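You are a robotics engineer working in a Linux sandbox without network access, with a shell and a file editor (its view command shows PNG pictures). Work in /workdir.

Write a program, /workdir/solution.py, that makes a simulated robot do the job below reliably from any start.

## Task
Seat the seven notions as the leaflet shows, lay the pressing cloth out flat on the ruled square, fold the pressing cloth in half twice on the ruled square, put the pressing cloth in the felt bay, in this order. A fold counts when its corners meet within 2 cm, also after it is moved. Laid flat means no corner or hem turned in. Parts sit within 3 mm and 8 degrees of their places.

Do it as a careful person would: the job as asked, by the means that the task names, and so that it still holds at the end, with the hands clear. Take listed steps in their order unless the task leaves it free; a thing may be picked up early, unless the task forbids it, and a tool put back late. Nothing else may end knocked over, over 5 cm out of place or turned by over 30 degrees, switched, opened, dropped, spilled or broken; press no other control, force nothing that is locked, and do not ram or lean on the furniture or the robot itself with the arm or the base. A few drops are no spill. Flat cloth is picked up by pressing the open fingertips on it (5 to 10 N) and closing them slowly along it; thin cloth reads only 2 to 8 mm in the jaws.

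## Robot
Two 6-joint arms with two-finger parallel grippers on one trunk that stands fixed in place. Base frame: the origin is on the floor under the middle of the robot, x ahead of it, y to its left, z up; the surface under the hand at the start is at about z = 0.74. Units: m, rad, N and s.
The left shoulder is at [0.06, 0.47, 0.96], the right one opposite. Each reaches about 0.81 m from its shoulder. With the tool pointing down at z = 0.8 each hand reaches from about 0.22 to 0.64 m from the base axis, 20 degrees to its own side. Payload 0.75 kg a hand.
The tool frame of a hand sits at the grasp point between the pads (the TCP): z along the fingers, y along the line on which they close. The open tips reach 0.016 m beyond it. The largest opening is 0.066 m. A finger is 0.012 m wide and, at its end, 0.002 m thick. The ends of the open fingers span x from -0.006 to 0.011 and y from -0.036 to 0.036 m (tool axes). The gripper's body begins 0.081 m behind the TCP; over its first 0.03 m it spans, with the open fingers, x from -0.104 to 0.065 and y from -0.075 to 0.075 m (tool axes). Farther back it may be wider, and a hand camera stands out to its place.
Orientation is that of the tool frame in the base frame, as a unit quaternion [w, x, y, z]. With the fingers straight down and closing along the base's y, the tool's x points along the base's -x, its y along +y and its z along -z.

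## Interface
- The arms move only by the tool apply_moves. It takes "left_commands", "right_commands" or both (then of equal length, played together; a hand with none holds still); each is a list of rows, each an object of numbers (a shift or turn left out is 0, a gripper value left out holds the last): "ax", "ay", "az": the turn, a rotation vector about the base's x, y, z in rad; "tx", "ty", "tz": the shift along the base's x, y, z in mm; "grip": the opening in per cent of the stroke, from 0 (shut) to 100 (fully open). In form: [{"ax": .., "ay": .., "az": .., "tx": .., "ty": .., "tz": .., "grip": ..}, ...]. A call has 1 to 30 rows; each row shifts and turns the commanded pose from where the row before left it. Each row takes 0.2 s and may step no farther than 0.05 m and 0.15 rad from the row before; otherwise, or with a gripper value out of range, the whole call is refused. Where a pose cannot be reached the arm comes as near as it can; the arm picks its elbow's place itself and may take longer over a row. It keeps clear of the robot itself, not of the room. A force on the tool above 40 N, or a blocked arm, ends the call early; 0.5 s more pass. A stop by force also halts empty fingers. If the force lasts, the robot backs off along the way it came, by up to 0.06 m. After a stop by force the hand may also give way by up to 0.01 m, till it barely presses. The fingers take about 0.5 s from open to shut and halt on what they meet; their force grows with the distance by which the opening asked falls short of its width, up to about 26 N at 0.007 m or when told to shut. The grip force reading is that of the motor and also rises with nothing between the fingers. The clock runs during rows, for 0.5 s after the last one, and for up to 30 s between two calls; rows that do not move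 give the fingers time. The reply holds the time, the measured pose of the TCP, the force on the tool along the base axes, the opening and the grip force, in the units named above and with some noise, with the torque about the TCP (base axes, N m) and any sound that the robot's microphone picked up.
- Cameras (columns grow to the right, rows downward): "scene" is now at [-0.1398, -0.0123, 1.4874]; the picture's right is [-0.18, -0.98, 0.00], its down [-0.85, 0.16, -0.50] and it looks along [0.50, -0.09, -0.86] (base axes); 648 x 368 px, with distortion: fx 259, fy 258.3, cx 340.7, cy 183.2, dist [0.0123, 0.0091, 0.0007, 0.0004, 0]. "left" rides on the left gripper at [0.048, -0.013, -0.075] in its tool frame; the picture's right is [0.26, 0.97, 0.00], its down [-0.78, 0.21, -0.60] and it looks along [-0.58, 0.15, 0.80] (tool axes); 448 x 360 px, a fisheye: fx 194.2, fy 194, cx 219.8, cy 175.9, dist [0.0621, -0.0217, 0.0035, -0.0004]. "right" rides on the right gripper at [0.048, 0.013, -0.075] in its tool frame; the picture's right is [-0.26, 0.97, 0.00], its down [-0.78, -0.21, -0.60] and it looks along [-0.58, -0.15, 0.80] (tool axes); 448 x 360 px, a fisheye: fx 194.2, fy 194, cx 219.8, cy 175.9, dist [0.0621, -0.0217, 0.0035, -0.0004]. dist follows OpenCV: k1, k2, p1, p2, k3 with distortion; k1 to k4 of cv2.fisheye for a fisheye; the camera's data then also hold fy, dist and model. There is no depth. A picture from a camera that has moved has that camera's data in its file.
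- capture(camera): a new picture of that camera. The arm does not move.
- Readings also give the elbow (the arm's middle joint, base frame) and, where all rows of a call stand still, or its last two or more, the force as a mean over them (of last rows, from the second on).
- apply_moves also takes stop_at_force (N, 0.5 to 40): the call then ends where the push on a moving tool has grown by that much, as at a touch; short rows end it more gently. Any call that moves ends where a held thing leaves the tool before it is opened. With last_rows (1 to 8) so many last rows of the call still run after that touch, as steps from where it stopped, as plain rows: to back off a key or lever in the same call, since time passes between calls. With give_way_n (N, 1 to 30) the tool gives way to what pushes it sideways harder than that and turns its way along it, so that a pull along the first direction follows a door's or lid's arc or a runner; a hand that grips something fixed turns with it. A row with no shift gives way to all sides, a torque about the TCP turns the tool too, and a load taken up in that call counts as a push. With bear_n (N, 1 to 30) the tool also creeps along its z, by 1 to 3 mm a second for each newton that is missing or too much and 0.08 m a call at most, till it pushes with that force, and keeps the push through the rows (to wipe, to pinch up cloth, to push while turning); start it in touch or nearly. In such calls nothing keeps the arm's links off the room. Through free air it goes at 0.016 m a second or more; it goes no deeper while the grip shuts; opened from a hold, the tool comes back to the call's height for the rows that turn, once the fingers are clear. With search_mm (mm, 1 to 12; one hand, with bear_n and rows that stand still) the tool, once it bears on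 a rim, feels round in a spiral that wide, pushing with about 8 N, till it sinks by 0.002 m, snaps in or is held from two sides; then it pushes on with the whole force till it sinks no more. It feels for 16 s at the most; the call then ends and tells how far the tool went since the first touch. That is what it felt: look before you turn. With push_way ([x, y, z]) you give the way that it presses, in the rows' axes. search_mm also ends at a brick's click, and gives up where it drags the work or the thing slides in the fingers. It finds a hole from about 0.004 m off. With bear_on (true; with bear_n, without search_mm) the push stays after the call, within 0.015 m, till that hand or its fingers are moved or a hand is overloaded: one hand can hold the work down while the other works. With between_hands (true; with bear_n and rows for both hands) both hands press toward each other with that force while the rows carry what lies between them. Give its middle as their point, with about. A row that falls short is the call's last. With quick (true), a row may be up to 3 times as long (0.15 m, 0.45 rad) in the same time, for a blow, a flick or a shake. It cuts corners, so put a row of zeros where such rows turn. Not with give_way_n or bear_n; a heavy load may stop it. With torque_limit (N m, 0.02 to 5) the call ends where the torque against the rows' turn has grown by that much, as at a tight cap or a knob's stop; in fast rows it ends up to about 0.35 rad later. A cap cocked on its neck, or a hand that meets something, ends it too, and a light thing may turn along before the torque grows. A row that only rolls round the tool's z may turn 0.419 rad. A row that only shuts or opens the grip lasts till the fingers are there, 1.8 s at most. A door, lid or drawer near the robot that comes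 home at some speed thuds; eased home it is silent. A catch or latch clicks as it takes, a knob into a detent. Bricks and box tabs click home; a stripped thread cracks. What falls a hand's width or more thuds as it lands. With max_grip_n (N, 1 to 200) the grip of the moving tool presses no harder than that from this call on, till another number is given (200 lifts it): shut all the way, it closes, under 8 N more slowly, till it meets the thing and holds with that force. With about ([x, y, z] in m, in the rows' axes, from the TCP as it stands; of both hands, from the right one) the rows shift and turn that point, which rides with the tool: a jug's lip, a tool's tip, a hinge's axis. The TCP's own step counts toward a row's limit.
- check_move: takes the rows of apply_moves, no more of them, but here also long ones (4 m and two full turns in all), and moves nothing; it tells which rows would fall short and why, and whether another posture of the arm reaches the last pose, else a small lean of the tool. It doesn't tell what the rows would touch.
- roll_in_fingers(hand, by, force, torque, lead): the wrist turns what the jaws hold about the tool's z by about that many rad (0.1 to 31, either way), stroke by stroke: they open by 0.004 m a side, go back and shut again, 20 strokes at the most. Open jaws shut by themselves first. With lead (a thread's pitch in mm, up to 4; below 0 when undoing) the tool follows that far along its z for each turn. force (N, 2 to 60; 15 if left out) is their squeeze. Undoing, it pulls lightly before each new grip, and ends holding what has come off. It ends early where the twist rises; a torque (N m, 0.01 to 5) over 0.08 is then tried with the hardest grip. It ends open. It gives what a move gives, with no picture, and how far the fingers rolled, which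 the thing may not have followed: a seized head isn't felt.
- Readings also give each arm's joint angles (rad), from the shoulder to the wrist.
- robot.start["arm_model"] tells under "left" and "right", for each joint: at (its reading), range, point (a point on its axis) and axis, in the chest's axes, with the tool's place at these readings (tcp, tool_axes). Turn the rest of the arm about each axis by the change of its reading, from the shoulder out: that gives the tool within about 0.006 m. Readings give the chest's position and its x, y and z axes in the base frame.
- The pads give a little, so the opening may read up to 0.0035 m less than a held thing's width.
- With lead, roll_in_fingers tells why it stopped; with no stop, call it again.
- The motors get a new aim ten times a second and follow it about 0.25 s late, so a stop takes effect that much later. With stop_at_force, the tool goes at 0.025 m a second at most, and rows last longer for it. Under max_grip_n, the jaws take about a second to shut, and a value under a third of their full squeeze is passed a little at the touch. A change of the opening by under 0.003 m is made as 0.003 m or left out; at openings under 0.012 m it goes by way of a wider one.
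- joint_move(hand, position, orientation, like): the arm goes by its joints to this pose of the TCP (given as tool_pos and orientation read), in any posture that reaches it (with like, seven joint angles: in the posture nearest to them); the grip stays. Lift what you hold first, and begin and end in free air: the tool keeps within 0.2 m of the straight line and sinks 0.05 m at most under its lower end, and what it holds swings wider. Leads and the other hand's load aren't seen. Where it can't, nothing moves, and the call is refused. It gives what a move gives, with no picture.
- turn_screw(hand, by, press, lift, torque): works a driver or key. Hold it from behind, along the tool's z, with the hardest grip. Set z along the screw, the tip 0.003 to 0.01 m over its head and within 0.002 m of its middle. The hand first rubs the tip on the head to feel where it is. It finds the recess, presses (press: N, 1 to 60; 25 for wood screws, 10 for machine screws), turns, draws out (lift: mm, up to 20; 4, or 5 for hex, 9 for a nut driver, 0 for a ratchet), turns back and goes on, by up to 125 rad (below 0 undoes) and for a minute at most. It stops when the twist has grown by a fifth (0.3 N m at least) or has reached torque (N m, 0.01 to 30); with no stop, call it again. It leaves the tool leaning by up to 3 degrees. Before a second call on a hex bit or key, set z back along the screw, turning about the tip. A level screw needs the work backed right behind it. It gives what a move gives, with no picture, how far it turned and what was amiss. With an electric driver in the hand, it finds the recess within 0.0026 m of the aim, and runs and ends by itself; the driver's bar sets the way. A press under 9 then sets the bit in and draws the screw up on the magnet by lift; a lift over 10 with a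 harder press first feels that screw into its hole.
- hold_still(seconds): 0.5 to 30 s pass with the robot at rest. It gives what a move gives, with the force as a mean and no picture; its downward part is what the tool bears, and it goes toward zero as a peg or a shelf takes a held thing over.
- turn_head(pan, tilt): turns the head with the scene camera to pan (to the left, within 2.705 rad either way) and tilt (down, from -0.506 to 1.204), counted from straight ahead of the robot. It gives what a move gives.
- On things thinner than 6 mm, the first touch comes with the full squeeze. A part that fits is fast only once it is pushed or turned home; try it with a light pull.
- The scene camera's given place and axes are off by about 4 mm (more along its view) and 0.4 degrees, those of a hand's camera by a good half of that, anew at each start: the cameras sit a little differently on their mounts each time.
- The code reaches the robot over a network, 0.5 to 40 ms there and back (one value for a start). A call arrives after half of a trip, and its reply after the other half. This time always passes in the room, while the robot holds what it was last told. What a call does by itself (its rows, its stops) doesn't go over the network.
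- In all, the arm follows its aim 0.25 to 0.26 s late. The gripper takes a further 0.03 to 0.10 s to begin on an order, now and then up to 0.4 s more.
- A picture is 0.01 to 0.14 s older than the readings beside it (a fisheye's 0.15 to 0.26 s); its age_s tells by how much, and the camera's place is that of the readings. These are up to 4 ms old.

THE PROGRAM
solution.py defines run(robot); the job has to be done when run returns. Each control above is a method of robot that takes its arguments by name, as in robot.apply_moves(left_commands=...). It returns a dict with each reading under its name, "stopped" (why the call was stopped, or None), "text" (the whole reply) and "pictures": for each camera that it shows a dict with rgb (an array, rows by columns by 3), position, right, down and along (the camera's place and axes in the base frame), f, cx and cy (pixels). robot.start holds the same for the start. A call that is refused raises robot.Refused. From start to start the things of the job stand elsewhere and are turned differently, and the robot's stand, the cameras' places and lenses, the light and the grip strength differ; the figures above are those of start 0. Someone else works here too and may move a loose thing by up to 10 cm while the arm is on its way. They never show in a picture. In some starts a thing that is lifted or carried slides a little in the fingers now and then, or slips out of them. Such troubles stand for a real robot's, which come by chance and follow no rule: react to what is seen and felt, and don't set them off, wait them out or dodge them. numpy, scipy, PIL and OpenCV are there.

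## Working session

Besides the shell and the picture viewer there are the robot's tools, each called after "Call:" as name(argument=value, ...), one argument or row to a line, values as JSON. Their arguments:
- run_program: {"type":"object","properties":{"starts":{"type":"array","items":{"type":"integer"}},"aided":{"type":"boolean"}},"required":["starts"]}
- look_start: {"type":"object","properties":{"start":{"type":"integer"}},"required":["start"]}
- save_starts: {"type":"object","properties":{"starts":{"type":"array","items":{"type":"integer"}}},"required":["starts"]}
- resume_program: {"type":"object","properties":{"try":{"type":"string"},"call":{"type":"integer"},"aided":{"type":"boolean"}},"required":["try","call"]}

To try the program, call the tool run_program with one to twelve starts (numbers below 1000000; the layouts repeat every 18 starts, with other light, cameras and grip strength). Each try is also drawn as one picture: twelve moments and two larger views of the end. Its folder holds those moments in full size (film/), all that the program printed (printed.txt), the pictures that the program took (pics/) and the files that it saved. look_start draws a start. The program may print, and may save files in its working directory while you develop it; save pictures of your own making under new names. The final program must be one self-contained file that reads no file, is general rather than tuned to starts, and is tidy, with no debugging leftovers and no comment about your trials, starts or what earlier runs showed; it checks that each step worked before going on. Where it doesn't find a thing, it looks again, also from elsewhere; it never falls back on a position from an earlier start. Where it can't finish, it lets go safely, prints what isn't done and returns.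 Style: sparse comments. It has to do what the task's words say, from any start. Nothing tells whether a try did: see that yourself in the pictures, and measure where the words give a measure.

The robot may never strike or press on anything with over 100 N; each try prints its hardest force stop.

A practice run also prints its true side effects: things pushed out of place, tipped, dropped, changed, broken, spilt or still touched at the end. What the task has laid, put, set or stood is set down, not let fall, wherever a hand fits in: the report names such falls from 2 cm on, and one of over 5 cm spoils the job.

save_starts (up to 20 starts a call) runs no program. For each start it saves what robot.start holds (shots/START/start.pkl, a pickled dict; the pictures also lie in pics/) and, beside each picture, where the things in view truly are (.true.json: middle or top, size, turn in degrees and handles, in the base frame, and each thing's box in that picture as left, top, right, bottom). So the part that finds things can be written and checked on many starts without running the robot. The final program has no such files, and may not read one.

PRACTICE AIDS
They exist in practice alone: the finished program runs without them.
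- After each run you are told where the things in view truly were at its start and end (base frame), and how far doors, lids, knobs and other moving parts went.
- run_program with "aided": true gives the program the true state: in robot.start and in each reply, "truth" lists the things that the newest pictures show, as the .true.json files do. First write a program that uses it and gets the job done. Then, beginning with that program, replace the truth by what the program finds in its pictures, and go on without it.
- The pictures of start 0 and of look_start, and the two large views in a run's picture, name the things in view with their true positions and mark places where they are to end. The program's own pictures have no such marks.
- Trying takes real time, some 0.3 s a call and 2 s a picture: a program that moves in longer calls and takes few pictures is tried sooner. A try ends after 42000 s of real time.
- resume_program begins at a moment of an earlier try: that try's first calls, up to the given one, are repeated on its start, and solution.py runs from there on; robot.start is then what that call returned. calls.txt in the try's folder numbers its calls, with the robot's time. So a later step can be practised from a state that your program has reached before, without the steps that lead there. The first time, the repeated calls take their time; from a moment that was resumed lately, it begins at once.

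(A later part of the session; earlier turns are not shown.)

```bash
cd /workdir && grep -n -B12 -A6 "spot thimble False" runs/085_start5/log.txt | cut -c1-170; sed -n '470,507p' runs/085_start5/calls.txt | cut -c1-120 | head -50
```

```text
16-225 seat_notion black reel False [ 0.6 -0.7 58. ] tilt 1 yaw -97.0
17-273 seat_notion black reel False [-2.7 -1.6 55. ] tilt 1 yaw -99.0
18-320 seat_notion black reel False [ 0.2 -2.3 56. ] tilt 0 yaw -101.0
19-371 seat_notion black reel False [-2.8 -0.5 55. ] tilt 0 yaw -100.0
20-   off [ 0.8 -1.6 58.3] 1.1 [ 0.7 -0.1 28.1] 0.78
21-   off [-0.3 -0.4 34.4] 0.0 [ 0.9  0.1 27.6] 0.79
22-   in  [-0.8  0.6 21.7] 0.4 [ 0.8 -0.1 27.6] 0.76 [-0.3 -2.9  3.4]
23-   down [-1.5  0.5  1.3] [-0.6 -0.6  9.5]
24-   home [-0.3 -0.8  1.7] 1.6 0.87 True
25-427 seat_notion black reel True [-1.4 -0.9  0. ] tilt 0 yaw 180.0
26-474 hold r True 0.0186 [-5.3  0.1 21.2] 0.65 [-1.2  0.1 -0.2] 0
27-479 seat_notion thimble False [-0.5 -1.9 52.5] tilt 0 yaw 68.0
28:506 spot thimble False [-14.4  -7.3   2.5] 94
29-506 seat_notion thimble False [  1.5 527.1 -10.5] tilt 94 yaw 141.0
30-577 found 55 [('thimb', None), ('tape ', 2), ('pincu', 1), ('chalk', 2)]
31-Traceback (most recent call last):
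32-  File "solution.py", line 1893, in devrun
33-    try: body(SPY)
34-         ~~~~^^^^^
470 649.4 s apply_moves
471 650.3 s apply_moves
472 652.0 s apply_moves
473 653.0 s hold_still
474 653.0 s capture
475 660.0 s apply_moves
476 661.8 s apply_moves
477 662.5 s apply_moves
478 663.5 s hold_still
479 663.5 s capture
480 670.6 s apply_moves
481 671.5 s apply_moves
482 672.2 s apply_moves
483 673.2 s hold_still
484 673.2 s capture
485 675.8 s apply_moves
486 676.5 s apply_moves
487 677.2 s apply_moves
488 678.3 s apply_moves
489 680.0 s apply_moves
490 681.1 s apply_moves
491 684.1 s apply_moves
492 688.2 s apply_moves
493 690.0 s apply_moves
494 690.7 s apply_moves
495 691.7 s hold_still
496 691.7 s capture
497 694.6 s apply_moves
498 695.6 s hold_still
499 695.6 s capture
500 698.0 s apply_moves
501 702.2 s apply_moves
502 702.9 s apply_moves
503 703.9 s apply_moves
504 704.6 s apply_moves
505 705.6 s hold_still
506 705.6 s capture
507 709.8 s apply_moves
```

```bash
cd /workdir && python3 - <<'E'
from dev import *
ims=[]
for v in views('085_start5'):
    if v.fisheye and 428<v.call<507:
        t=v.truth[NAMES[3]]; c=tpos(v,NAMES[3])
        if length(c-v.pose.p)<0.2:
            ims.append(label(zoom(v,c,0.04,200)[0],f'{v.call} {v.tag[:6]} t{t["tilt"]}'))
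            hand=v.pose*v.mount.inverse()
            print(v.call,v.tag,t['tilt'],(1e3*hand.local(c)).round(1),(1e3*v.hold[0]).round(1) if hasattr(v,'hold') else '',round(v.opening,4),(1e3*v.mat.local(c)).round())
show('a',montage(ims,8,1.0))
E
```

```text
433 spot thimble 0 [ 2.6 -1.3 97.6]  0.066 [ -5. 329.  15.]
438 spot thimble 0 [-0.4 -1.5 36.1]  0.0418 [ -5. 329.  15.]
445 hand thimble 1 [-3.4 -0.1 13.8] [-1.   0.2 25.8] 0.0183 [ -3. 329.  28.]
449 hand thimble 1 [-1.5  0.8 13.3] [-1.2  0.2 25.7] 0.0183 [-89.  92.  35.]
462 spot thimble 0 [ 0.4 -0.6 99.3]  0.066 [-91.  95.  11.]
465 spot thimble 0 [-1.8  0.  37.7]  0.0418 [-91.  95.  11.]
474 hand thimble 0 [-5.6 -1.   9.5] [-5.3  0.1 21.2] 0.0186 [-90.  97.  25.]
479 seated thimble 0 [-5.6 -1.3  8.4] [-7.  -0.2 22.1] 0.0183 [ -80. -426.   72.]
484 hand thimble 1 [-6.1 -0.3  9.3] [-9.  -1.1 29.9] 0.0183 [-91.  93.  72.]
506 seated thimble 94 [-10.8  -9.8 104.6]  0.066 [-76. 102.   9.]
```

View /workdir/view/a.png

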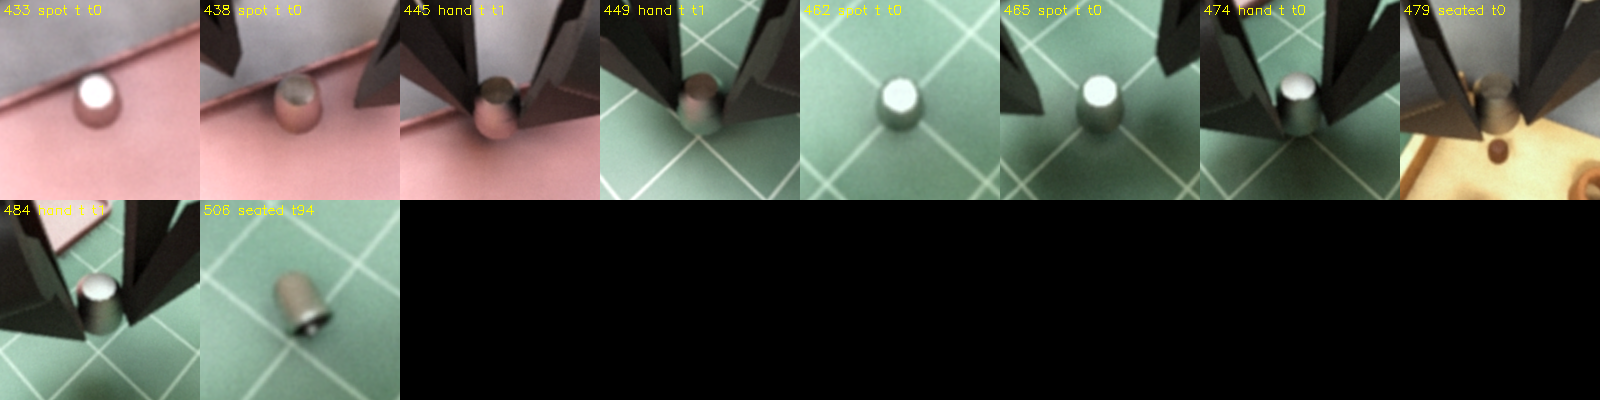

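```bash
cd /workdir && cat > t_hold.py <<'E'
from dev import *
import glob,os
N=the_notions(); names=[n.name for n in N]; E={k:[] for k in names}
for r in sorted(glob.glob('runs/08[45]*')):
    r=os.path.basename(r); last=None
    for v in views(r):
        if not v.fisheye: continue
        if not hasattr(v,'hold'): last=None; continue
        i=names.index(v.name); n=N[i]; hand=v.pose*v.mount.inverse(); c=hand.local(tpos(v,NAMES[i])); h=Pose(*v.hold); e=1e3*(h(UP*n.height/2)-c)
        tl=np.degrees(np.arccos((hand*h).R[2,2])); tt=v.truth[NAMES[i]]['tilt']
        E[v.name].append(np.r_[e,tl-tt])
        if length(e)>5 or abs(tl-tt)>6: print(r,v.call,v.name,'err',e.round(1),'tilt',round(tl),tt,v.sure)
        if last is not None and length(c-last)>0.0045: print(r,v.call,v.name,'MOVED',(1e3*(c-last)).round(1),tt,v.sure)
        last=c
for k,e in E.items(): e=np.array(e); print(k,len(e),e.mean(0).round(1),e.std(0).round(1))
E
python3 t_hold.py
```

```text
084_start0 606 pincushion err [-4.1 -0.7  3.6] tilt 14 1 True
084_start0 611 pincushion err [-2.4  0.   3.2] tilt 1 15 False
084_start0 616 pincushion err [-1.8  1.1  2.1] tilt 3 15 False
084_start0 619 pincushion err [-1.2  0.4  1.4] tilt 1 18 False
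084_start11 570 pincushion err [-2.9 -0.7  3. ] tilt 13 1 True
084_start11 575 pincushion err [-4.1 -2.1  1.6] tilt 2 13 True
084_start11 578 pincushion err [-1.7  0.1  1.3] tilt 1 15 False
084_start11 581 pincushion err [-2.  -0.1  0.3] tilt 1 15 False
084_start7 604 pincushion err [-0.9  1.2 -1.3] tilt 27 0 False
084_start7 610 pincushion err [-3.1  0.9  1.5] tilt 1 27 True
084_start7 643 pincushion err [-1.2 -0.5  0.8] tilt 9 1 True
084_start7 648 pincushion err [-0.7  0.6  1.4] tilt 3 10 False
084_start7 652 pincushion err [-1.2  0.6  1.5] tilt 0 14 False
084_start7 655 pincushion err [-0.7  0.4  1.4] tilt 0 17 False
085_start1 213 black reel MOVED [ 0.4  0.6 10. ] 7 False
085_start10 130 red reel MOVED [4.7 0.  0.8] 2 True
085_start10 301 thimble MOVED [ 4.5 -0.8  0.7] 0 False
085_start10 477 pincushion MOVED [3.5 2.6 1.5] 4 True
085_start10 527 pincushion MOVED [3.7 2.5 0.7] 3 True
085_start10 533 pincushion err [-4.6 -1.8  1.6] tilt 0 1 False
085_start10 586 chalk pen MOVED [4.8 1.3 0.5] 0 False
085_start13 341 thimble MOVED [ 4.4 -0.1  1.5] 1 False
085_start14 167 red reel MOVED [-0.9  2.   8.6] 5 True
085_start2 565 pincushion err [ 0.4 -0.2 -3.3] tilt 7 0 False
085_start5 484 thimble err [-3.3 -0.7  9.1] tilt 4 1 True
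blue reel 99 [-0.5  0.   0.1  0.1] [0.8 0.7 0.5 0.8]
red reel 102 [-0.4  0.3 -0.   0. ] [1.1 0.7 0.6 0.7]
black reel 130 [-0.4 -0.   0.1 -0.1] [1.2 0.8 0.6 0.9]
thimble 89 [ 0.3  0.  -0.1  0.1] [1.4 0.9 1.3 0.6]
tape measure 94 [ 0.2 -0.1  0.2 -0.1] [0.9 0.9 0.7 1.1]
pincushion 241 [-0.3 -0.2 -0.2  0.2] [1.4 0.8 1.2 4. ]
chalk pen 52 [-0.2 -0.3  0.9 -0. ] [1.7 0.8 0.9 0.7]
```

```bash
cd /workdir && cat > t_hold2.py <<'E'
from dev import *
import glob,os
N=the_notions(); names=[n.name for n in N]
for r in sorted(glob.glob('runs/085*')):
    r=os.path.basename(r); last=None
    for v in views(r):
        if not v.fisheye: continue
        if not hasattr(v,'hold'): last=None; continue
        n=N[names.index(v.name)]; hand=v.pose*v.mount.inverse(); h=Pose(*v.hold); clear=np.ones(v.rgb.shape[:2],np.float32)
        if last is not None and length(h.p-last.p)>0.0035:
            a=n.fit(v,clear,hand*last,[0.002,0.0005,0.002,0.002,n.height/2,0],[5,3,2,2]); b=n.fit(v,clear,hand*h,[0.002,0.0005,0.002,0.002,n.height/2,0],[2,2])
            e=1e3*(h(UP*n.height/2)-hand.local(tpos(v,NAMES[names.index(v.name)])))
            print(r,v.call,v.name,(1e3*(h.p-last.p)).round(1),round(a.share,2),round(b.share,2),'err',e.round(1),round(1e3*(v.opening-w),1))
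        last=h; w=v.opening
E
python3 t_hold2.py
```

```text
085_start1 213 black reel [-2.8  0.1  8.8] 0.45 0.93 err [-0.1 -0.6 -0.6] -0.2
085_start1 497 pincushion [-2.1  0.4  3. ] 0.68 0.75 err [-1.4  0.3  1.7] 0.0
085_start1 503 pincushion [ 2.4 -0.1 -3. ] 0.77 0.75 err [ 0.5 -0.3 -0.5] 0.0
085_start1 581 pincushion [-1.1 -0.3  5.1] 0.65 0.77 err [-0.  -0.6 -0.1] 0.0
085_start14 167 red reel [-0.9  0.4  8.1] 0.33 0.89 err [-0.5  0.7  0.3] -0.8
085_start3 457 pincushion [ 2.9  0.8 -4.6] 0.7 0.74 err [ 1.8  0.9 -2.3] 0.0
085_start5 484 thimble [-2.  -0.9  7.8] 0.63 0.73 err [-3.3 -0.7  9.1] 0.0
085_start8 434 pincushion [ 3.5  0.2 -0.7] 0.86 0.74 err [-0.2 -0.7  0.5] 0.0
```

```bash
cd /workdir && python3 - <<'E'
s=open('src/f_notions.py').read()
def rep(a,b):
    global s
    assert s.count(a)==1,(a,s.count(a)); s=s.replace(a,b)
rep('''(-0.1, 0.33, 0.16, -0.9),
                     (-0.08, 0.17, 0.2, -0.6), (0.04, 0.24, 0.16, -0.3), (-0.1, 0.3, 0.16, 0.6), (0.0, 0.46, 0.17, 0.0)],''',
'''(-0.12, 0.44, 0.16, -1.5),
                     (-0.12, 0.32, 0.16, -1.3), (-0.08, 0.17, 0.2, -0.6), (0.04, 0.24, 0.16, -0.3), (-0.12, 0.26, 0.16, 0.9),
                     (0.0, 0.46, 0.17, 0.0)],''')
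rep('''(-0.08, -0.1, 0.2, 0.3), (-0.08, 0.03, 0.2, 0.6), (0.03, -0.08, 0.2, 0.4)]}''',
'''(-0.12, -0.2, 0.17, 1.4), (-0.08, -0.1, 0.2, 0.3), (-0.08, 0.03, 0.2, 0.6), (0.03, -0.08, 0.2, 0.4)]}''')
rep('''def retreat(rig, arm):
    next(lookouts(rig, arm))


''','')
rep('''    """Takes the hand to its lookouts one by one, those first that are near a given place."""
''','''    """Takes the hand to its lookouts one by one, those first that are near a given place."""
    rig.make_way(arm)
''')
rep('''    for notion in sorted(sought, key=lambda notion: -notion.radius):
        poses = [pose for _, pose in sightings(notion, views, plan, 12)
                 if all(length((pose.p - other.pose.p)[:2]) > 0.8 * (other.radius + notion.radius) for other in taken)
                 and (not notion.thread or thread_colour(views, pose.p) == notion.thread)]
        notion.pose = poses[0] if poses else None
        taken += [notion] * bool(poses)
    return''','''
    def place(notion, colour, least):
        poses = [pose for rating, pose in sightings(notion, views, plan, 12) if rating > least
                 and all(length((pose.p - other.pose.p)[:2]) > 0.8 * (other.radius + notion.radius) for other in taken)
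                 and (not notion.thread or thread_colour(views, pose.p) == colour)]
        notion.pose = poses[0] if poses else None
        taken.extend([notion] * bool(poses))

    for notion in sorted(sought, key=lambda notion: -notion.radius):
        place(notion, notion.thread, 0)
    reels = [notion for notion in sought if notion.thread and notion.pose is None]
    if len(reels) == 1 and len(views) > 4:
        place(reels[0], None, 0.35)
    return''')
rep('''        found = False
        for _ in lookouts(rig, arm, near):
            views.append(clear_look(rig, arm))
            found = len(views) >= 2 + (near is None) and identify(notions, views, plan)
            if found:
                break
        retreat(rig, arm)
        if found:
            return
''','''        for _ in lookouts(rig, arm, near):
            views.append(clear_look(rig, arm))
            if len(views) >= 2 + (near is None) and identify(notions, views, plan):
                return
''')
rep("fit.shown > 0.7 and fit.share > 0.7 else None","fit.shown > 0.7 and fit.share > 0.65 else None")
rep("if fit.share < 0.75:","if fit.share < 0.7:")
rep("other.share + 0.08 * (other is fit)","other.share + 0.18 * (other is fit)")
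rep('''def pick_up(rig, arm, notion, choose):
''','''def pick_up(rig, arm, notion, choose):
    rig.make_way(arm)
''')
rep("[0.002, 0.002, 0.002, 0.02, 0.02, 0], [5, 3, 2, 2], notion.ringed","[0.002, 0.002, 0.0003, 0.02, 0.02, 0], [5, 3, 2, 2], notion.ringed")
rep("length(off[:2]) < 0.0035 and off[2] < 0.006 and tilt < 0.14","length(off[:2]) < 0.0045 and off[2] < 0.006 and tilt < 0.14")
rep('''            if arm is rig.right:
                find_tray(rig, notions)
            retreat(rig, arm)
''','''            if arm is rig.right and not relayed:
                find_tray(rig, notions)
''')
rep('''        retreat(rig, rig.right)
''','')
open('src/f_notions.py','w').write(s)
s=open('src/b_robot.py').read()
rep('''            self.move(routes, step=0.035)
''','''            self.move(routes, step=0.035)

    def make_way(self, arm):
        self.park(*(other for other in self.arms if other is not arm))
''')
open('src/b_robot.py','w').write(s)
s=open('src/g_cloth.py').read()
rep("rig.park(*(other for other in rig.arms if other is not arm))","rig.make_way(arm)")
open('src/g_cloth.py','w').write(s)
E
./x.sh e49.py
```

```text
(no output)
```

Call:
run_program(
  starts=[15,16,17,6,14,1,2,4],
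  aided=true,
)

```text
start 15: the program ran to its end; ended at 709 s after 515 calls; force stops 0; side effects: none; picture: runs/086_start15/film.png
truly, at the start (base frame, m): blue cotton reel middle [0.278, 0.15, 0.764], turned 31.0 degrees; red cotton reel middle [0.398, 0.274, 0.764], turned 117.0 degrees; black cotton reel middle [0.455, 0.068, 0.76], turned 137.0 degrees; tailors thimble middle [0.401, 0.071, 0.755], turned 141.0 degrees; round tape measure middle [0.256, 0.274, 0.755], turned 7.0 degrees; little pincushion middle [0.371, 0.196, 0.763], turned 99.0 degrees; chalk pen middle [0.309, 0.085, 0.776], turned -94.0 degrees; pressing cloth middle [0.52, 0.241, 0.756], its own corners [[0.473, 0.346, 0.741], [0.46, 0.2, 0.74], [0.578, 0.187, 0.741], [0.589, 0.336, 0.741]], 30% lying open; ruled square top [0.4, -0.18, 0.74], turned -90.0 degrees; felt bay top [0.475, -0.515, 0.748], turned -90.0 degrees; pink notions tray middle [0.325, 0.165, 0.746], turned -90.0 degrees; leaflet middle [0.726, -0.188, 0.873], turned -89.0 degrees; wooden fitting tray middle [0.41, -0.515, 0.758], turned -90.0 degrees
truly, at the end (base frame, m): blue cotton reel middle [0.317, -0.425, 0.768], turned -26.0 degrees; red cotton reel middle [0.317, -0.486, 0.768], turned -10.0 degrees; black cotton reel middle [0.317, -0.546, 0.768], turned 24.0 degrees; tailors thimble middle [0.317, -0.606, 0.759], turned 36.0 degrees; round tape measure middle [0.258, -0.436, 0.759], turned -90.0 degrees; little pincushion middle [0.259, -0.521, 0.767], turned 5.0 degrees; chalk pen middle [0.258, -0.601, 0.78], turned 173.0 degrees; pressing cloth middle [0.52, 0.241, 0.756], its own corners [[0.473, 0.346, 0.741], [0.46, 0.2, 0.74], [0.578, 0.187, 0.741],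 [0.589, 0.336, 0.741]], 30% lying open; ruled square top [0.4, -0.18, 0.74], turned -90.0 degrees; felt bay top [0.47, -0.515, 0.748], turned -90.0 degrees; wooden fitting tray middle [0.405, -0.515, 0.758], turned -90.0 degrees; pink notions tray middle [0.326, 0.164, 0.746], turned -89.0 degrees
117s:blu 1mm t0 | 183s:red 1mm t0 | 187h:bla FAIL | 266s:bla 1mm t0 | 325s:thi 3mm t0 | 394s:tap 2mm t0 y-90 | 455s:pin 2mm t0 | 514s:cha 3mm t0

start 16: the program ran to its end; ended at 724 s after 507 calls; force stops 0; side effects: none; picture: runs/086_start16/film.png
truly, at the start (base frame, m): blue cotton reel middle [0.319, 0.243, 0.764], turned -175.0 degrees; red cotton reel middle [0.39, 0.304, 0.764], turned -32.0 degrees; black cotton reel middle [0.325, 0.3, 0.764], turned -154.0 degrees; tailors thimble middle [0.263, 0.108, 0.755], turned -133.0 degrees; round tape measure middle [0.259, 0.304, 0.755], turned 174.0 degrees; little pincushion middle [0.331, 0.128, 0.763], turned 88.0 degrees; chalk pen middle [0.237, 0.204, 0.776], turned -127.0 degrees; pressing cloth middle [0.519, 0.291, 0.756], its own corners [[0.473, 0.396, 0.741], [0.46, 0.25, 0.74], [0.578, 0.237, 0.741], [0.589, 0.386, 0.741]], 30% lying open; ruled square top [0.4, -0.13, 0.74], turned -90.0 degrees; felt bay top [0.475, -0.465, 0.748], turned -90.0 degrees; pink notions tray middle [0.321, 0.198, 0.746], turned -87.0 degrees
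truly, at the end (base frame, m): blue cotton reel middle [0.32, -0.374, 0.768], turned 126.0 degrees; red cotton reel middle [0.32, -0.435, 0.768], turned -155.0 degrees; black cotton reel middle [0.321, -0.494, 0.768], turned 70.0 degrees; tailors thimble middle [0.32, -0.555, 0.759], turned 127.0 degrees; round tape measure middle [0.261, -0.385, 0.759], turned -90.0 degrees; little pincushion middle [0.262, -0.47, 0.767], turned 9.0 degrees; chalk pen middle [0.262, -0.549, 0.78], turned 147.0 degrees; pressing cloth middle [0.519, 0.291, 0.756], its own corners [[0.473, 0.396, 0.741], [0.46, 0.25, 0.74], [0.578, 0.237, 0.741], [0.589, 0.386, 0.741]], 30% lying open; ruled square top [0.4, -0.13, 0.74], turned -90.0 degrees; felt bay top [0.473, -0.464, 0.748], turned -90.0 degrees; wooden fitting tray middle [0.408, -0.464, 0.758], turned -90.0 degrees; pink notions tray middle [0.321, 0.198, 0.746], turned -87.0 degrees; folded blue t-shirt middle [0.705, -0.519, 0.771], turned -89.0 degrees
106s:blu 2mm t0 | 171s:red 2mm t0 | 233s:bla 2mm t0 | 242h:thi FAIL | 311s:thi 3mm t0 | 376s:tap 1mm t0 y-90 | 440s:pin 2mm t0 | 506s:cha 2mm t0

start 17: the program ran to its end; ended at 788 s after 570 calls; force stops 0; side effects: none; picture: runs/086_start17/film.png
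truly, at the start (base frame, m): blue cotton reel middle [0.385, 0.188, 0.764], turned 110.0 degrees; red cotton reel middle [0.277, 0.371, 0.764], turned 90.0 degrees; black cotton reel middle [0.454, 0.225, 0.76], turned 147.0 degrees; tailors thimble middle [0.255, 0.185, 0.755], turned -153.0 degrees; round tape measure middle [0.245, 0.268, 0.755], turned 57.0 degrees; little pincushion middle [0.319, 0.274, 0.763], turned -179.0 degrees; chalk pen middle [0.33, 0.333, 0.776], turned -173.0 degrees; pressing cloth middle [0.52, 0.341, 0.756], its own corners [[0.473, 0.446, 0.741], [0.46, 0.3, 0.74], [0.578, 0.287, 0.741], [0.589, 0.436, 0.741]], 30% lying open; ruled square top [0.4, -0.08, 0.74], turned -90.0 degrees; felt bay top [0.475, -0.415, 0.748], turned -90.0 degrees; pink notions tray middle [0.311, 0.295, 0.746], turned -87.0 degrees
truly, at the end (base frame, m): blue cotton reel middle [0.32, -0.326, 0.768], turned 55.0 degrees; red cotton reel middle [0.321, -0.386, 0.768], turned 32.0 degrees; black cotton reel middle [0.321, -0.446, 0.768], turned 19.0 degrees; tailors thimble middle [0.322, -0.506, 0.759], turned 110.0 degrees; round tape measure middle [0.261, -0.336, 0.759], turned -90.0 degrees; little pincushion middle [0.262, -0.421, 0.767], turned 119.0 degrees; chalk pen middle [0.263, -0.501, 0.78], turned 81.0 degrees; pressing cloth middle [0.52, 0.341, 0.756], its own corners [[0.473, 0.446, 0.741], [0.46, 0.3, 0.74], [0.578, 0.287, 0.741], [0.589, 0.436, 0.741]], 30% lying open; ruled square top [0.4, -0.08, 0.74], turned -90.0 degrees; felt bay top [0.474, -0.415, 0.748], turned -90.0 degrees; wooden fitting tray middle [0.409, -0.416, 0.758], turned -90.0 degrees; pink notions tray middle [0.311, 0.295, 0.746], turned -87.0 degrees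; folded blue t-shirt middle [0.705, -0.47, 0.771], turned -89.0 degrees
103s:blu 3mm t0 | 174s:red 3mm t0 | 235s:bla 2mm t0 | 295s:thi 3mm t0 | 362s:tap FAIL y-89 | 449s:tap 4mm t0 y-90 | 508s:pin 3mm t0 | 569s:cha 3mm t0

start 6: the program ran to its end; ended at 482 s after 361 calls; force stops 0; side effects: none; picture: runs/086_start6/film.png
truly, at the start (base frame, m): blue cotton reel middle [0.438, 0.187, 0.76], turned -99.0 degrees; red cotton reel middle [0.347, 0.37, 0.764], turned 47.0 degrees; black cotton reel middle [0.375, 0.297, 0.764], turned -90.0 degrees; tailors thimble middle [0.299, 0.167, 0.755], turned -105.0 degrees; round tape measure middle [0.279, 0.324, 0.755], turned -69.0 degrees; little pincushion middle [0.313, 0.25, 0.763], turned -54.0 degrees; chalk pen middle [0.242, 0.157, 0.776], turned -7.0 degrees; pressing cloth middle [0.519, 0.341, 0.756], its own corners [[0.473, 0.446, 0.741], [0.46, 0.3, 0.74], [0.577, 0.287, 0.741], [0.589, 0.436, 0.741]], 30% lying open; ruled square top [0.4, -0.08, 0.74], turned -90.0 degrees; felt bay top [0.475, -0.415, 0.748], turned -90.0 degrees; pink notions tray middle [0.325, 0.265, 0.746], turned -90.0 degrees
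truly, at the end (base frame, m): blue cotton reel middle [0.318, -0.326, 0.768], turned -159.0 degrees; red cotton reel middle [0.318, -0.386, 0.768], turned -94.0 degrees; black cotton reel middle [0.318, -0.446, 0.768], turned -133.0 degrees; tailors thimble middle [0.299, 0.167, 0.755], turned -105.0 degrees; round tape measure middle [0.279, 0.324, 0.755], turned -69.0 degrees; little pincushion middle [0.313, 0.25, 0.763], turned -54.0 degrees; chalk pen middle [0.242, 0.157, 0.776], turned -7.0 degrees; pressing cloth middle [0.519, 0.341, 0.756], its own corners [[0.473, 0.446, 0.741], [0.46, 0.3, 0.74], [0.577, 0.287, 0.741], [0.589, 0.436, 0.741]], 30% lying open; ruled square top [0.4, -0.08, 0.74], turned -90.0 degrees; felt bay top [0.471, -0.415, 0.748], turned -90.0 degrees; patched orange t-shirt middle [0.756, 0.321, 0.778], its own corners (two of the hem, then the upper outer ends) [[0.786, 0.298, 0.745], [0.728, 0.309, 0.745], [0.661, 0.289, 0.745], [0.806, 0.364, 0.745]], the middle of its top edge [0.721, 0.325, 0.804], 17% lying open; mending basket middle [0.745, 0.315, 0.767], turned -90.0 degrees; pink notions tray middle [0.325, 0.265, 0.746], turned -90.0 degrees; wooden fitting tray middle [0.406, -0.416, 0.758], turned -90.0 degrees; leaflet middle [0.717, -0.079, 0.873], turned -84.0 degrees; folded blue t-shirt middle [0.705, -0.469, 0.771], turned -89.0 degrees
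111s:blu 1mm t0 | 179s:red 1mm t0 | 243s:bla 1mm t0 | 247h:thi FAIL | 257h:thi FAIL | 268h:thi FAIL | 279h:thi FAIL | 293h:thi FAIL | 305h:thi FAIL | 321h:thi FAIL | 331h:thi FAIL | 350h:thi FAIL | 361h:thi FAIL
FAILED the thimble could not be seated

start 14: the program ran to its end; ended at 1052 s after 733 calls; force stops 0; side effects: none; picture: runs/086_start14/film.png
truly, at the start (base frame, m): blue cotton reel middle [0.342, 0.06, 0.764], turned -137.0 degrees; red cotton reel middle [0.307, 0.25, 0.764], turned -177.0 degrees; black cotton reel middle [0.238, 0.152, 0.764], turned 111.0 degrees; tailors thimble middle [0.436, 0.11, 0.751], turned 168.0 degrees; round tape measure middle [0.253, 0.268, 0.755], turned 0.0 degrees; little pincushion middle [0.327, 0.124, 0.763], turned 93.0 degrees; chalk pen middle [0.319, 0.181, 0.776], turned 94.0 degrees; pressing cloth middle [0.52, 0.241, 0.756], its own corners [[0.473, 0.346, 0.741], [0.46, 0.2, 0.74], [0.578, 0.187, 0.741], [0.589, 0.336, 0.741]], 30% lying open; ruled square top [0.4, -0.18, 0.74], turned -90.0 degrees; felt bay top [0.475, -0.515, 0.748], turned -90.0 degrees; pink notions tray middle [0.313, 0.165, 0.746], turned -93.0 degrees; leaflet middle [0.714, -0.144, 0.873], turned -89.0 degrees; wooden fitting tray middle [0.41, -0.515, 0.758], turned -90.0 degrees
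truly, at the end (base frame, m): blue cotton reel middle [0.319, -0.425, 0.768], turned 156.0 degrees; red cotton reel middle [0.318, -0.485, 0.768], turned 49.0 degrees; black cotton reel middle [0.318, -0.545, 0.768], turned 100.0 degrees; tailors thimble middle [0.318, -0.605, 0.759], turned 56.0 degrees; round tape measure middle [0.26, -0.436, 0.759], turned -89.0 degrees; little pincushion middle [0.26, -0.52, 0.767], turned 13.0 degrees; chalk pen middle [0.362, 0.207, 0.752], turned 41.0 degrees; pressing cloth middle [0.52, 0.241, 0.756], its own corners [[0.473, 0.346, 0.741], [0.46, 0.2, 0.74], [0.578, 0.187, 0.741], [0.589, 0.336, 0.741]], 30% lying open; ruled square top [0.4, -0.18, 0.74], turned -90.0 degrees; felt bay top [0.472, -0.515, 0.748], turned -90.0 degrees; wooden fitting tray middle [0.407, -0.515, 0.758], turned -90.0 degrees; leaflet middle [0.714, -0.144, 0.873], turned -89.0 degrees; pink notions tray middle [0.313, 0.165, 0.746], turned -93.0 degrees; folded blue t-shirt middle [0.705, -0.57, 0.771], turned -89.0 degrees
105s:blu 1mm t0 | 166s:red 1mm t0 | 224s:bla 0mm t0 | 286s:thi 1mm t0 | 296h:tap FAIL y0 | 401s:tap FAIL y-5 | 537s:tap 2mm t0 y-89 | 616s:pin FAIL | 667s:pin 2mm t0
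FAILED the chalk pen could not be seated

start 1: the program ran to its end; ended at 718 s after 509 calls; force stops 0; side effects: none; picture: runs/086_start1/film.png
truly, at the start (base frame, m): blue cotton reel middle [0.292, 0.122, 0.764], turned 109.0 degrees; red cotton reel middle [0.392, 0.318, 0.764], turned -97.0 degrees; black cotton reel middle [0.354, 0.274, 0.764], turned 96.0 degrees; tailors thimble middle [0.338, 0.137, 0.755], turned -102.0 degrees; round tape measure middle [0.301, 0.314, 0.755], turned -97.0 degrees; little pincushion middle [0.29, 0.23, 0.763], turned -97.0 degrees; chalk pen middle [0.244, 0.203, 0.776], turned -31.0 degrees; pressing cloth middle [0.52, 0.291, 0.756], its own corners [[0.473, 0.396, 0.741], [0.46, 0.25, 0.74], [0.578, 0.237, 0.741], [0.589, 0.386, 0.741]], 30% lying open; ruled square top [0.4, -0.13, 0.74], turned -90.0 degrees; felt bay top [0.475, -0.465, 0.748], turned -90.0 degrees; pink notions tray middle [0.33, 0.23, 0.746], turned -97.0 degrees; leaflet middle [0.694, -0.098, 0.873], turned -96.0 degrees; patched orange t-shirt middle [0.756, 0.271, 0.778], its own corners (two of the hem, then the upper outer ends) [[0.786, 0.248, 0.745], [0.728, 0.259, 0.745], [0.661, 0.238, 0.745], [0.806, 0.314, 0.745]], the middle of its top edge [0.721, 0.275, 0.804], 17% lying open; mending basket middle [0.745, 0.265, 0.767], turned -90.0 degrees
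truly, at the end (base frame, m): blue cotton reel middle [0.32, -0.376, 0.768], turned 32.0 degrees; red cotton reel middle [0.321, -0.436, 0.768], turned 101.0 degrees; black cotton reel middle [0.321, -0.496, 0.768], turned -46.0 degrees; tailors thimble middle [0.321, -0.556, 0.759], turned 104.0 degrees; round tape measure middle [0.262, -0.386, 0.759], turned -90.0 degrees; little pincushion middle [0.262, -0.471, 0.767], turned 156.0 degrees; chalk pen middle [0.263, -0.551, 0.78], turned -121.0 degrees; pressing cloth middle [0.52, 0.291, 0.756], its own corners [[0.473, 0.396, 0.741], [0.46, 0.25, 0.74], [0.578, 0.237, 0.741], [0.589, 0.386, 0.741]], 30% lying open; ruled square top [0.4, -0.13, 0.74], turned -90.0 degrees; felt bay top [0.474, -0.465, 0.748], turned -90.0 degrees; wooden fitting tray middle [0.409, -0.465, 0.758], turned -90.0 degrees; pink notions tray middle [0.33, 0.23, 0.746], turned -97.0 degrees; folded blue t-shirt middle [0.705, -0.52, 0.771], turned -89.0 degrees
107s:blu 1mm t0 | 168s:red 0mm t0 | 227s:bla 1mm t0 | 236h:thi FAIL | 310s:thi 2mm t0 | 379s:tap 1mm t0 y-90 | 446s:pin 1mm t0 | 508s:cha 2mm t0

start 2: the program ran to its end; ended at 679 s after 480 calls; force stops 0; side effects: none; picture: runs/086_start2/film.png
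truly, at the start (base frame, m): blue cotton reel middle [0.504, 0.128, 0.76], turned -159.0 degrees; red cotton reel middle [0.417, 0.139, 0.764], turned 53.0 degrees; black cotton reel middle [0.287, 0.176, 0.764], turned 87.0 degrees; tailors thimble middle [0.336, 0.159, 0.755], turned -97.0 degrees; round tape measure middle [0.391, 0.29, 0.755], turned 160.0 degrees; little pincushion middle [0.298, 0.286, 0.763], turned 33.0 degrees; chalk pen middle [0.301, 0.13, 0.776], turned -168.0 degrees; pressing cloth middle [0.57, 0.291, 0.756], its own corners [[0.523, 0.396, 0.741], [0.51, 0.25, 0.74], [0.628, 0.237, 0.741], [0.639, 0.386, 0.741]], 30% lying open; ruled square top [0.45, -0.13, 0.74], turned -90.0 degrees; felt bay top [0.525, -0.465, 0.748], turned -90.0 degrees; pink notions tray middle [0.362, 0.234, 0.746], turned -92.0 degrees
truly, at the end (base frame, m): blue cotton reel middle [0.37, -0.376, 0.768], turned 128.0 degrees; red cotton reel middle [0.37, -0.436, 0.768], turned 17.0 degrees; black cotton reel middle [0.37, -0.495, 0.768], turned -11.0 degrees; tailors thimble middle [0.37, -0.556, 0.759], turned 97.0 degrees; round tape measure middle [0.31, -0.386, 0.759], turned -89.0 degrees; little pincushion middle [0.311, -0.471, 0.767], turned -52.0 degrees; chalk pen middle [0.312, -0.551, 0.78], turned 105.0 degrees; pressing cloth middle [0.57, 0.291, 0.756], its own corners [[0.523, 0.396, 0.741], [0.51, 0.25, 0.74], [0.628, 0.237, 0.741], [0.639, 0.386, 0.741]], 30% lying open; ruled square top [0.45, -0.13, 0.74], turned -90.0 degrees; felt bay top [0.523, -0.465, 0.748], turned -90.0 degrees; wooden fitting tray middle [0.458, -0.465, 0.758], turned -90.0 degrees; pink notions tray middle [0.362, 0.234, 0.746], turned -92.0 degrees
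107s:blu 0mm t0 | 166s:red 1mm t0 | 228s:bla 1mm t0 | 294s:thi 1mm t0 | 360s:tap 0mm t0 y-89 | 421s:pin 1mm t0 | 479s:cha 1mm t0

start 4: the program ran to its end; ended at 728 s after 535 calls; force stops 0; side effects: none; picture: runs/086_start4/film.png
truly, at the start (base frame, m): blue cotton reel middle [0.434, 0.161, 0.764], turned 82.0 degrees; red cotton reel middle [0.382, 0.104, 0.764], turned 111.0 degrees; black cotton reel middle [0.446, 0.226, 0.764], turned 150.0 degrees; tailors thimble middle [0.295, 0.111, 0.755], turned 57.0 degrees; round tape measure middle [0.352, 0.318, 0.755], turned 94.0 degrees; little pincushion middle [0.322, 0.226, 0.763], turned 37.0 degrees; chalk pen middle [0.349, 0.177, 0.776], turned -177.0 degrees; pressing cloth middle [0.57, 0.291, 0.756], its own corners [[0.523, 0.396, 0.741], [0.51, 0.25, 0.74], [0.628, 0.237, 0.741], [0.639, 0.386, 0.741]], 30% lying open; ruled square top [0.45, -0.13, 0.74], turned -90.0 degrees; felt bay top [0.525, -0.465, 0.748], turned -90.0 degrees; pink notions tray middle [0.375, 0.215, 0.746], turned -90.0 degrees
truly, at the end (base frame, m): blue cotton reel middle [0.37, -0.375, 0.768], turned 17.0 degrees; red cotton reel middle [0.37, -0.435, 0.768], turned 82.0 degrees; black cotton reel middle [0.37, -0.496, 0.768], turned 103.0 degrees; tailors thimble middle [0.37, -0.556, 0.759], turned -57.0 degrees; round tape measure middle [0.311, -0.386, 0.759], turned -91.0 degrees; little pincushion middle [0.312, -0.471, 0.767], turned -43.0 degrees; chalk pen middle [0.312, -0.551, 0.78], turned 86.0 degrees; pressing cloth middle [0.57, 0.291, 0.756], its own corners [[0.523, 0.396, 0.741], [0.51, 0.25, 0.74], [0.628, 0.237, 0.741], [0.639, 0.386, 0.741]], 30%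 lying open; ruled square top [0.45, -0.13, 0.74], turned -90.0 degrees; felt bay top [0.524, -0.465, 0.748], turned -90.0 degrees; wooden fitting tray middle [0.459, -0.465, 0.758], turned -90.0 degrees; pink notions tray middle [0.377, 0.218, 0.746], turned -90.0 degrees
128s:blu 0mm t0 | 199s:red 0mm t0 | 263s:bla 1mm t0 | 267h:thi FAIL | 340s:thi 1mm t0 | 409s:tap 1mm t0 y-91 | 472s:pin 1mm t0 | 534s:cha 1mm t0
```

```bash
cd /workdir && grep -v "^   \(off\|in \|down\)" runs/086_start6/log.txt | tail -32 | head -16| cut -c1-190; echo; grep -v "^   \(off\|in \|down\)" runs/086_start14/log.txt | cut -c1-200 | sed -n '8,45p'; grep -B8 -A3 "tape measure False" runs/086_start17/log.txt | cut -c1-150
```

```text
275 found 7 [('thimb', 320), ('tape ', 1), ('pincu', 1), ('chalk', 0)]
279 spot thimble False [282.9 149.6  -0.7] 0
279 hand_over thimble False [-20.4 673.   -4.5] tilt 0 yaw -105.0
287 found 8 [('thimb', 320), ('tape ', 1), ('pincu', 1), ('chalk', 0)]
293 spot thimble False [282.9 149.7  -0.9] 0
293 hand_over thimble False [-20.4 673.   -4.5] tilt 0 yaw -105.0
302 found 9 [('thimb', 320), ('tape ', 1), ('pincu', 1), ('chalk', 0)]
305 spot thimble False [283.3 149.5  -0.7] 0
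305 hand_over thimble False [-20.4 673.   -4.5] tilt 0 yaw -105.0
318 found 13 [('thimb', 252), ('tape ', 2), ('pincu', 1), ('chalk', 0)]
321 spot thimble False [151.3 202.1  -0.4] 0
321 hand_over thimble False [-20.4 673.   -4.5] tilt 0 yaw -105.0
328 found 7 [('thimb', 272), ('tape ', 3), ('pincu', 1), ('chalk', 0)]
331 spot thimble False [171.7 211.7  -0.7] 0
331 hand_over thimble False [-20.4 673.   -4.5] tilt 0 yaw -105.0
347 found 16 [('thimb', 256), ('tape ', 1), ('pincu', 1), ('chalk', 0)]

166 seat_notion red reel True [-0.  -0.6  0. ] tilt 0 yaw 49.0
   home [-0.2 -0.6  0.3] 1.4 0.83 True
224 seat_notion black reel True [ 0.4 -0.3  0. ] tilt 0 yaw 100.0
   home [-0.9  0.4  0. ] 1.7 0.77 True
286 seat_notion thimble True [ 0.6 -0.  -0.5] tilt 0 yaw 56.0
291 spot tape measure True [ 3.2 -1.1 -5.2] 0
296 spot tape measure False [ 3.2 -1.1 -0.4] 0
296 hand_over tape measure False [ -7.5 702.6  -4. ] tilt 0 yaw 0.0
359 found 63 [('tape ', 1), ('pincu', 2), ('chalk', None)]
364 spot tape measure True [ 2.4 -0.9 -4.1] 0
369 spot tape measure True [ 2.9  1.7 -2.9] 0
   [call 372 stop] stopped in row 4 (left hand): the held thing left the tool; the commanded pose is now the measured one []
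401 spot tape measure False [-1.  59.2  0. ] 0
401 seat_notion tape measure False [ 51.5 339.6  -8. ] tilt 0 yaw -5.0
470 found 65 [('tape ', 0), ('pincu', 2), ('chalk', None)]
   home [-0.2 -0.5 -0.3] 0.9 0.9 True
537 seat_notion tape measure True [ 1.2 -1.   0. ] tilt 0 yaw -89.0
590 hold r True 0.0365 [-1.6 -0.2 29.2] 0.68 [-1.1  0.3 -0. ] 0
593 hold r True 0.0365 [-0.5 -0.7 30. ] 0.72 [-1.5 -0.3 -1.5] 8
596 hold r True 0.0365 [ 0.2 -0.3 28.7] 0.63 [-2.6  1.  -0.7] 9
599 hold r True 0.0365 [-0.2 -0.2 29.1] 0.61 [ 0.9 -0.1 -1.1] 2
602 hold r True 0.0365 [ 1.8 -0.7 27.8] 0.6 [-2.2  0.1 -0.8] 8
605 hold r True 0.0365 [ 0.5 -0.6 27.9] 0.68 [-0.8 -0.4  0. ] 8
610 hold r True 0.0365 [-0.1 -0.9 28.8] 0.67 [ 1.2 -1.6 -1. ] 3
613 hold r True 0.0368 [14.6 -0.  29.8] 0.72 [-12.3   3.2  -6.8] 15
616 hold r True 0.0368 [21.5 -0.1 25.4] 0.68 [-19.1   5.   -5.2] 15
616 seat_notion pincushion False [ 1.   0.7 22. ] tilt 15 yaw 13.0
621 hold r True 0.0368 [11.1 -0.1 32.7] 0.68 [ 3.6 10.3 -8.2] 19
625 hold r True 0.0368 [11.1 -0.1 32.7] 0.47 [-3.6 -6.1 -9.7] 16
647 hold r True 0.0365 [ 0.6 -0.5 27.2] 0.68 [ 0.2 -1.   0.6] 0
658 hold r True 0.0365 [-0.5 -0.1 30.1] 0.67 [-1.6  0.2  0.3] 0
   home [ 0.2  0.1 -0.5] 0.0 0.9 True
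667 seat_notion pincushion True [ 1.5 -0.3  0. ] tilt 0 yaw 13.0
733 found 66 [('chalk', None)]
Traceback (most recent call last):
  File "solution.py", line 1896, in devrun
    try: body(SPY)
         ~~~~^^^^^
301 spot tape measure True [-2.8 -1.6 -1.2] 0
305 spot tape measure True [-2.2 -2.5 -0.4] 0
   [call 308 stop] stopped in row 4 (left hand): the held thing left the tool; the commanded pose is now the measured one []
   off [-2.3 -1.9 47. ] 0.5 [ 0.2 -0.6 24.7] 0.85
   off [ 0.9 -1.3 16.3] 0.6 [ 1.2 -0.1 23.2] 0.91
   in  [ 0.4 -0.6  3. ] 1.1 [ 1.2  0.  22.9] 0.91 [0.6 1.7 3. ]
   down [ 0.3 -0.3  2.8] [0.6 1.7 3. ]
   home [-0.8 -0.8 -0.2] 2.2 0.5 True
362 seat_notion tape measure False [-1.9  0.3  0. ] tilt 0 yaw -89.0
374 found 8 [('tape ', 4), ('pincu', 1), ('chalk', 2)]
379 spot tape measure True [ 2.5 -0.8 -1.8] 0
   off [-0.9 -0.5 47. ] 0.1 [-0.5 -0.5 27.2] 0.87
```

```bash
cd /workdir && grep -A26 "537 seat_notion" runs/086_start14/log.txt | cut -c1-150 | tail -25; python3 - <<'E'
from dev import *
ims=[]; last=None
for v in views('086_start14'):
    t=v.truth.get('chalk pen')
    if t and v.call<300:
        s=(t['centre'],t['tilt'])
        if s!=last: print(v.call,v.tag,s)
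        last=s
    if v.call in (291,296): ims.append(label(upright(v),v.call)); print(v.call,(v.pose*v.mount.inverse()).p,yaw_and_lean((v.pose*v.mount.inverse()).R))
k=0
for v in views('086_start6'):
    if v.fisheye and 'find_n' in v.tag and k<8:
        c=tpos(v,NAMES[3]); k+=1
        ims.append(label(cv2.resize(zoom(v,c,0.05,200)[0],(360,360)),f'{v.call} d{length(c-v.pose.p):.2f}'))
ims=[cv2.resize(i,(400,330)) for i in ims]
show('a',montage(ims,5,0.8))
E
```

```text
590 hold r True 0.0365 [-1.6 -0.2 29.2] 0.68 [-1.1  0.3 -0. ] 0
   off [ 1.9 -0.  13.4] 1.0 [-1.6 -0.2 29.2] 0.68
593 hold r True 0.0365 [-0.5 -0.7 30. ] 0.72 [-1.5 -0.3 -1.5] 8
   in  [-0.3 -0.7  2.3] 6.8 [-0.5 -0.7 30. ] 0.72 [ 0.4 -1.1  8.6]
596 hold r True 0.0365 [ 0.2 -0.3 28.7] 0.63 [-2.6  1.  -0.7] 9
   off [-0.6  0.3 17.3] 7.1 [ 0.2 -0.3 28.7] 0.63
599 hold r True 0.0365 [-0.2 -0.2 29.1] 0.61 [ 0.9 -0.1 -1.1] 2
   off [ 0.2  0.1 14.6] 0.7 [-0.2 -0.2 29.1] 0.61
602 hold r True 0.0365 [ 1.8 -0.7 27.8] 0.6 [-2.2  0.1 -0.8] 8
   in  [-1.1 -0.2  4.2] 6.1 [ 1.8 -0.7 27.8] 0.6 [ 0.8 -2.7  9.8]
605 hold r True 0.0365 [ 0.5 -0.6 27.9] 0.68 [-0.8 -0.4  0. ] 8
   off [ 0.3 -0.3 15.8] 5.1 [ 0.5 -0.6 27.9] 0.68
610 hold r True 0.0365 [-0.1 -0.9 28.8] 0.67 [ 1.2 -1.6 -1. ] 3
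   off [ 3.2 -0.9 15.5] 1.1 [-0.1 -0.9 28.8] 0.67
613 hold r True 0.0368 [14.6 -0.  29.8] 0.72 [-12.3   3.2  -6.8] 15
   in  [-11.7   2.8  -0.4] 12.6 [14.6 -0.  29.8] 0.72 [-2.2 -1.2 12.6]
616 hold r True 0.0368 [21.5 -0.1 25.4] 0.68 [-19.1   5.   -5.2] 15
616 seat_notion pincushion False [ 1.   0.7 22. ] tilt 15 yaw 13.0
621 hold r True 0.0368 [11.1 -0.1 32.7] 0.68 [ 3.6 10.3 -8.2] 19
625 hold r True 0.0368 [11.1 -0.1 32.7] 0.47 [-3.6 -6.1 -9.7] 16
647 hold r True 0.0365 [ 0.6 -0.5 27.2] 0.68 [ 0.2 -1.   0.6] 0
   off [ 0.3  1.7 46. ] 1.9 [ 0.  -0.1 28.9] 0.79
658 hold r True 0.0365 [-0.5 -0.1 30.1] 0.67 [-1.6  0.2  0.3] 0
   off [-1.4 -0.5 11.9] 0.6 [-0.5 -0.1 30.1] 0.67
   in  [ 1.1 -0.6  3.5] 1.1 [-1.1 -0.7 31. ] 0.75 [-0.2 -4.3  7.5]
4 scene calibrate_scene<begin ([0.319, 0.181, 0.776], 0)
125 hand red reel ([0.362, 0.207, 0.752], 90)
291 [0.2537 0.2717 0.8487] (np.float64(-0.982134679675179), array([ 0.0023, -0.0069]))
296 [0.2579 0.2742 0.7873] (np.float64(-0.9875520968293192), array([-0.004 , -0.0156]))
```

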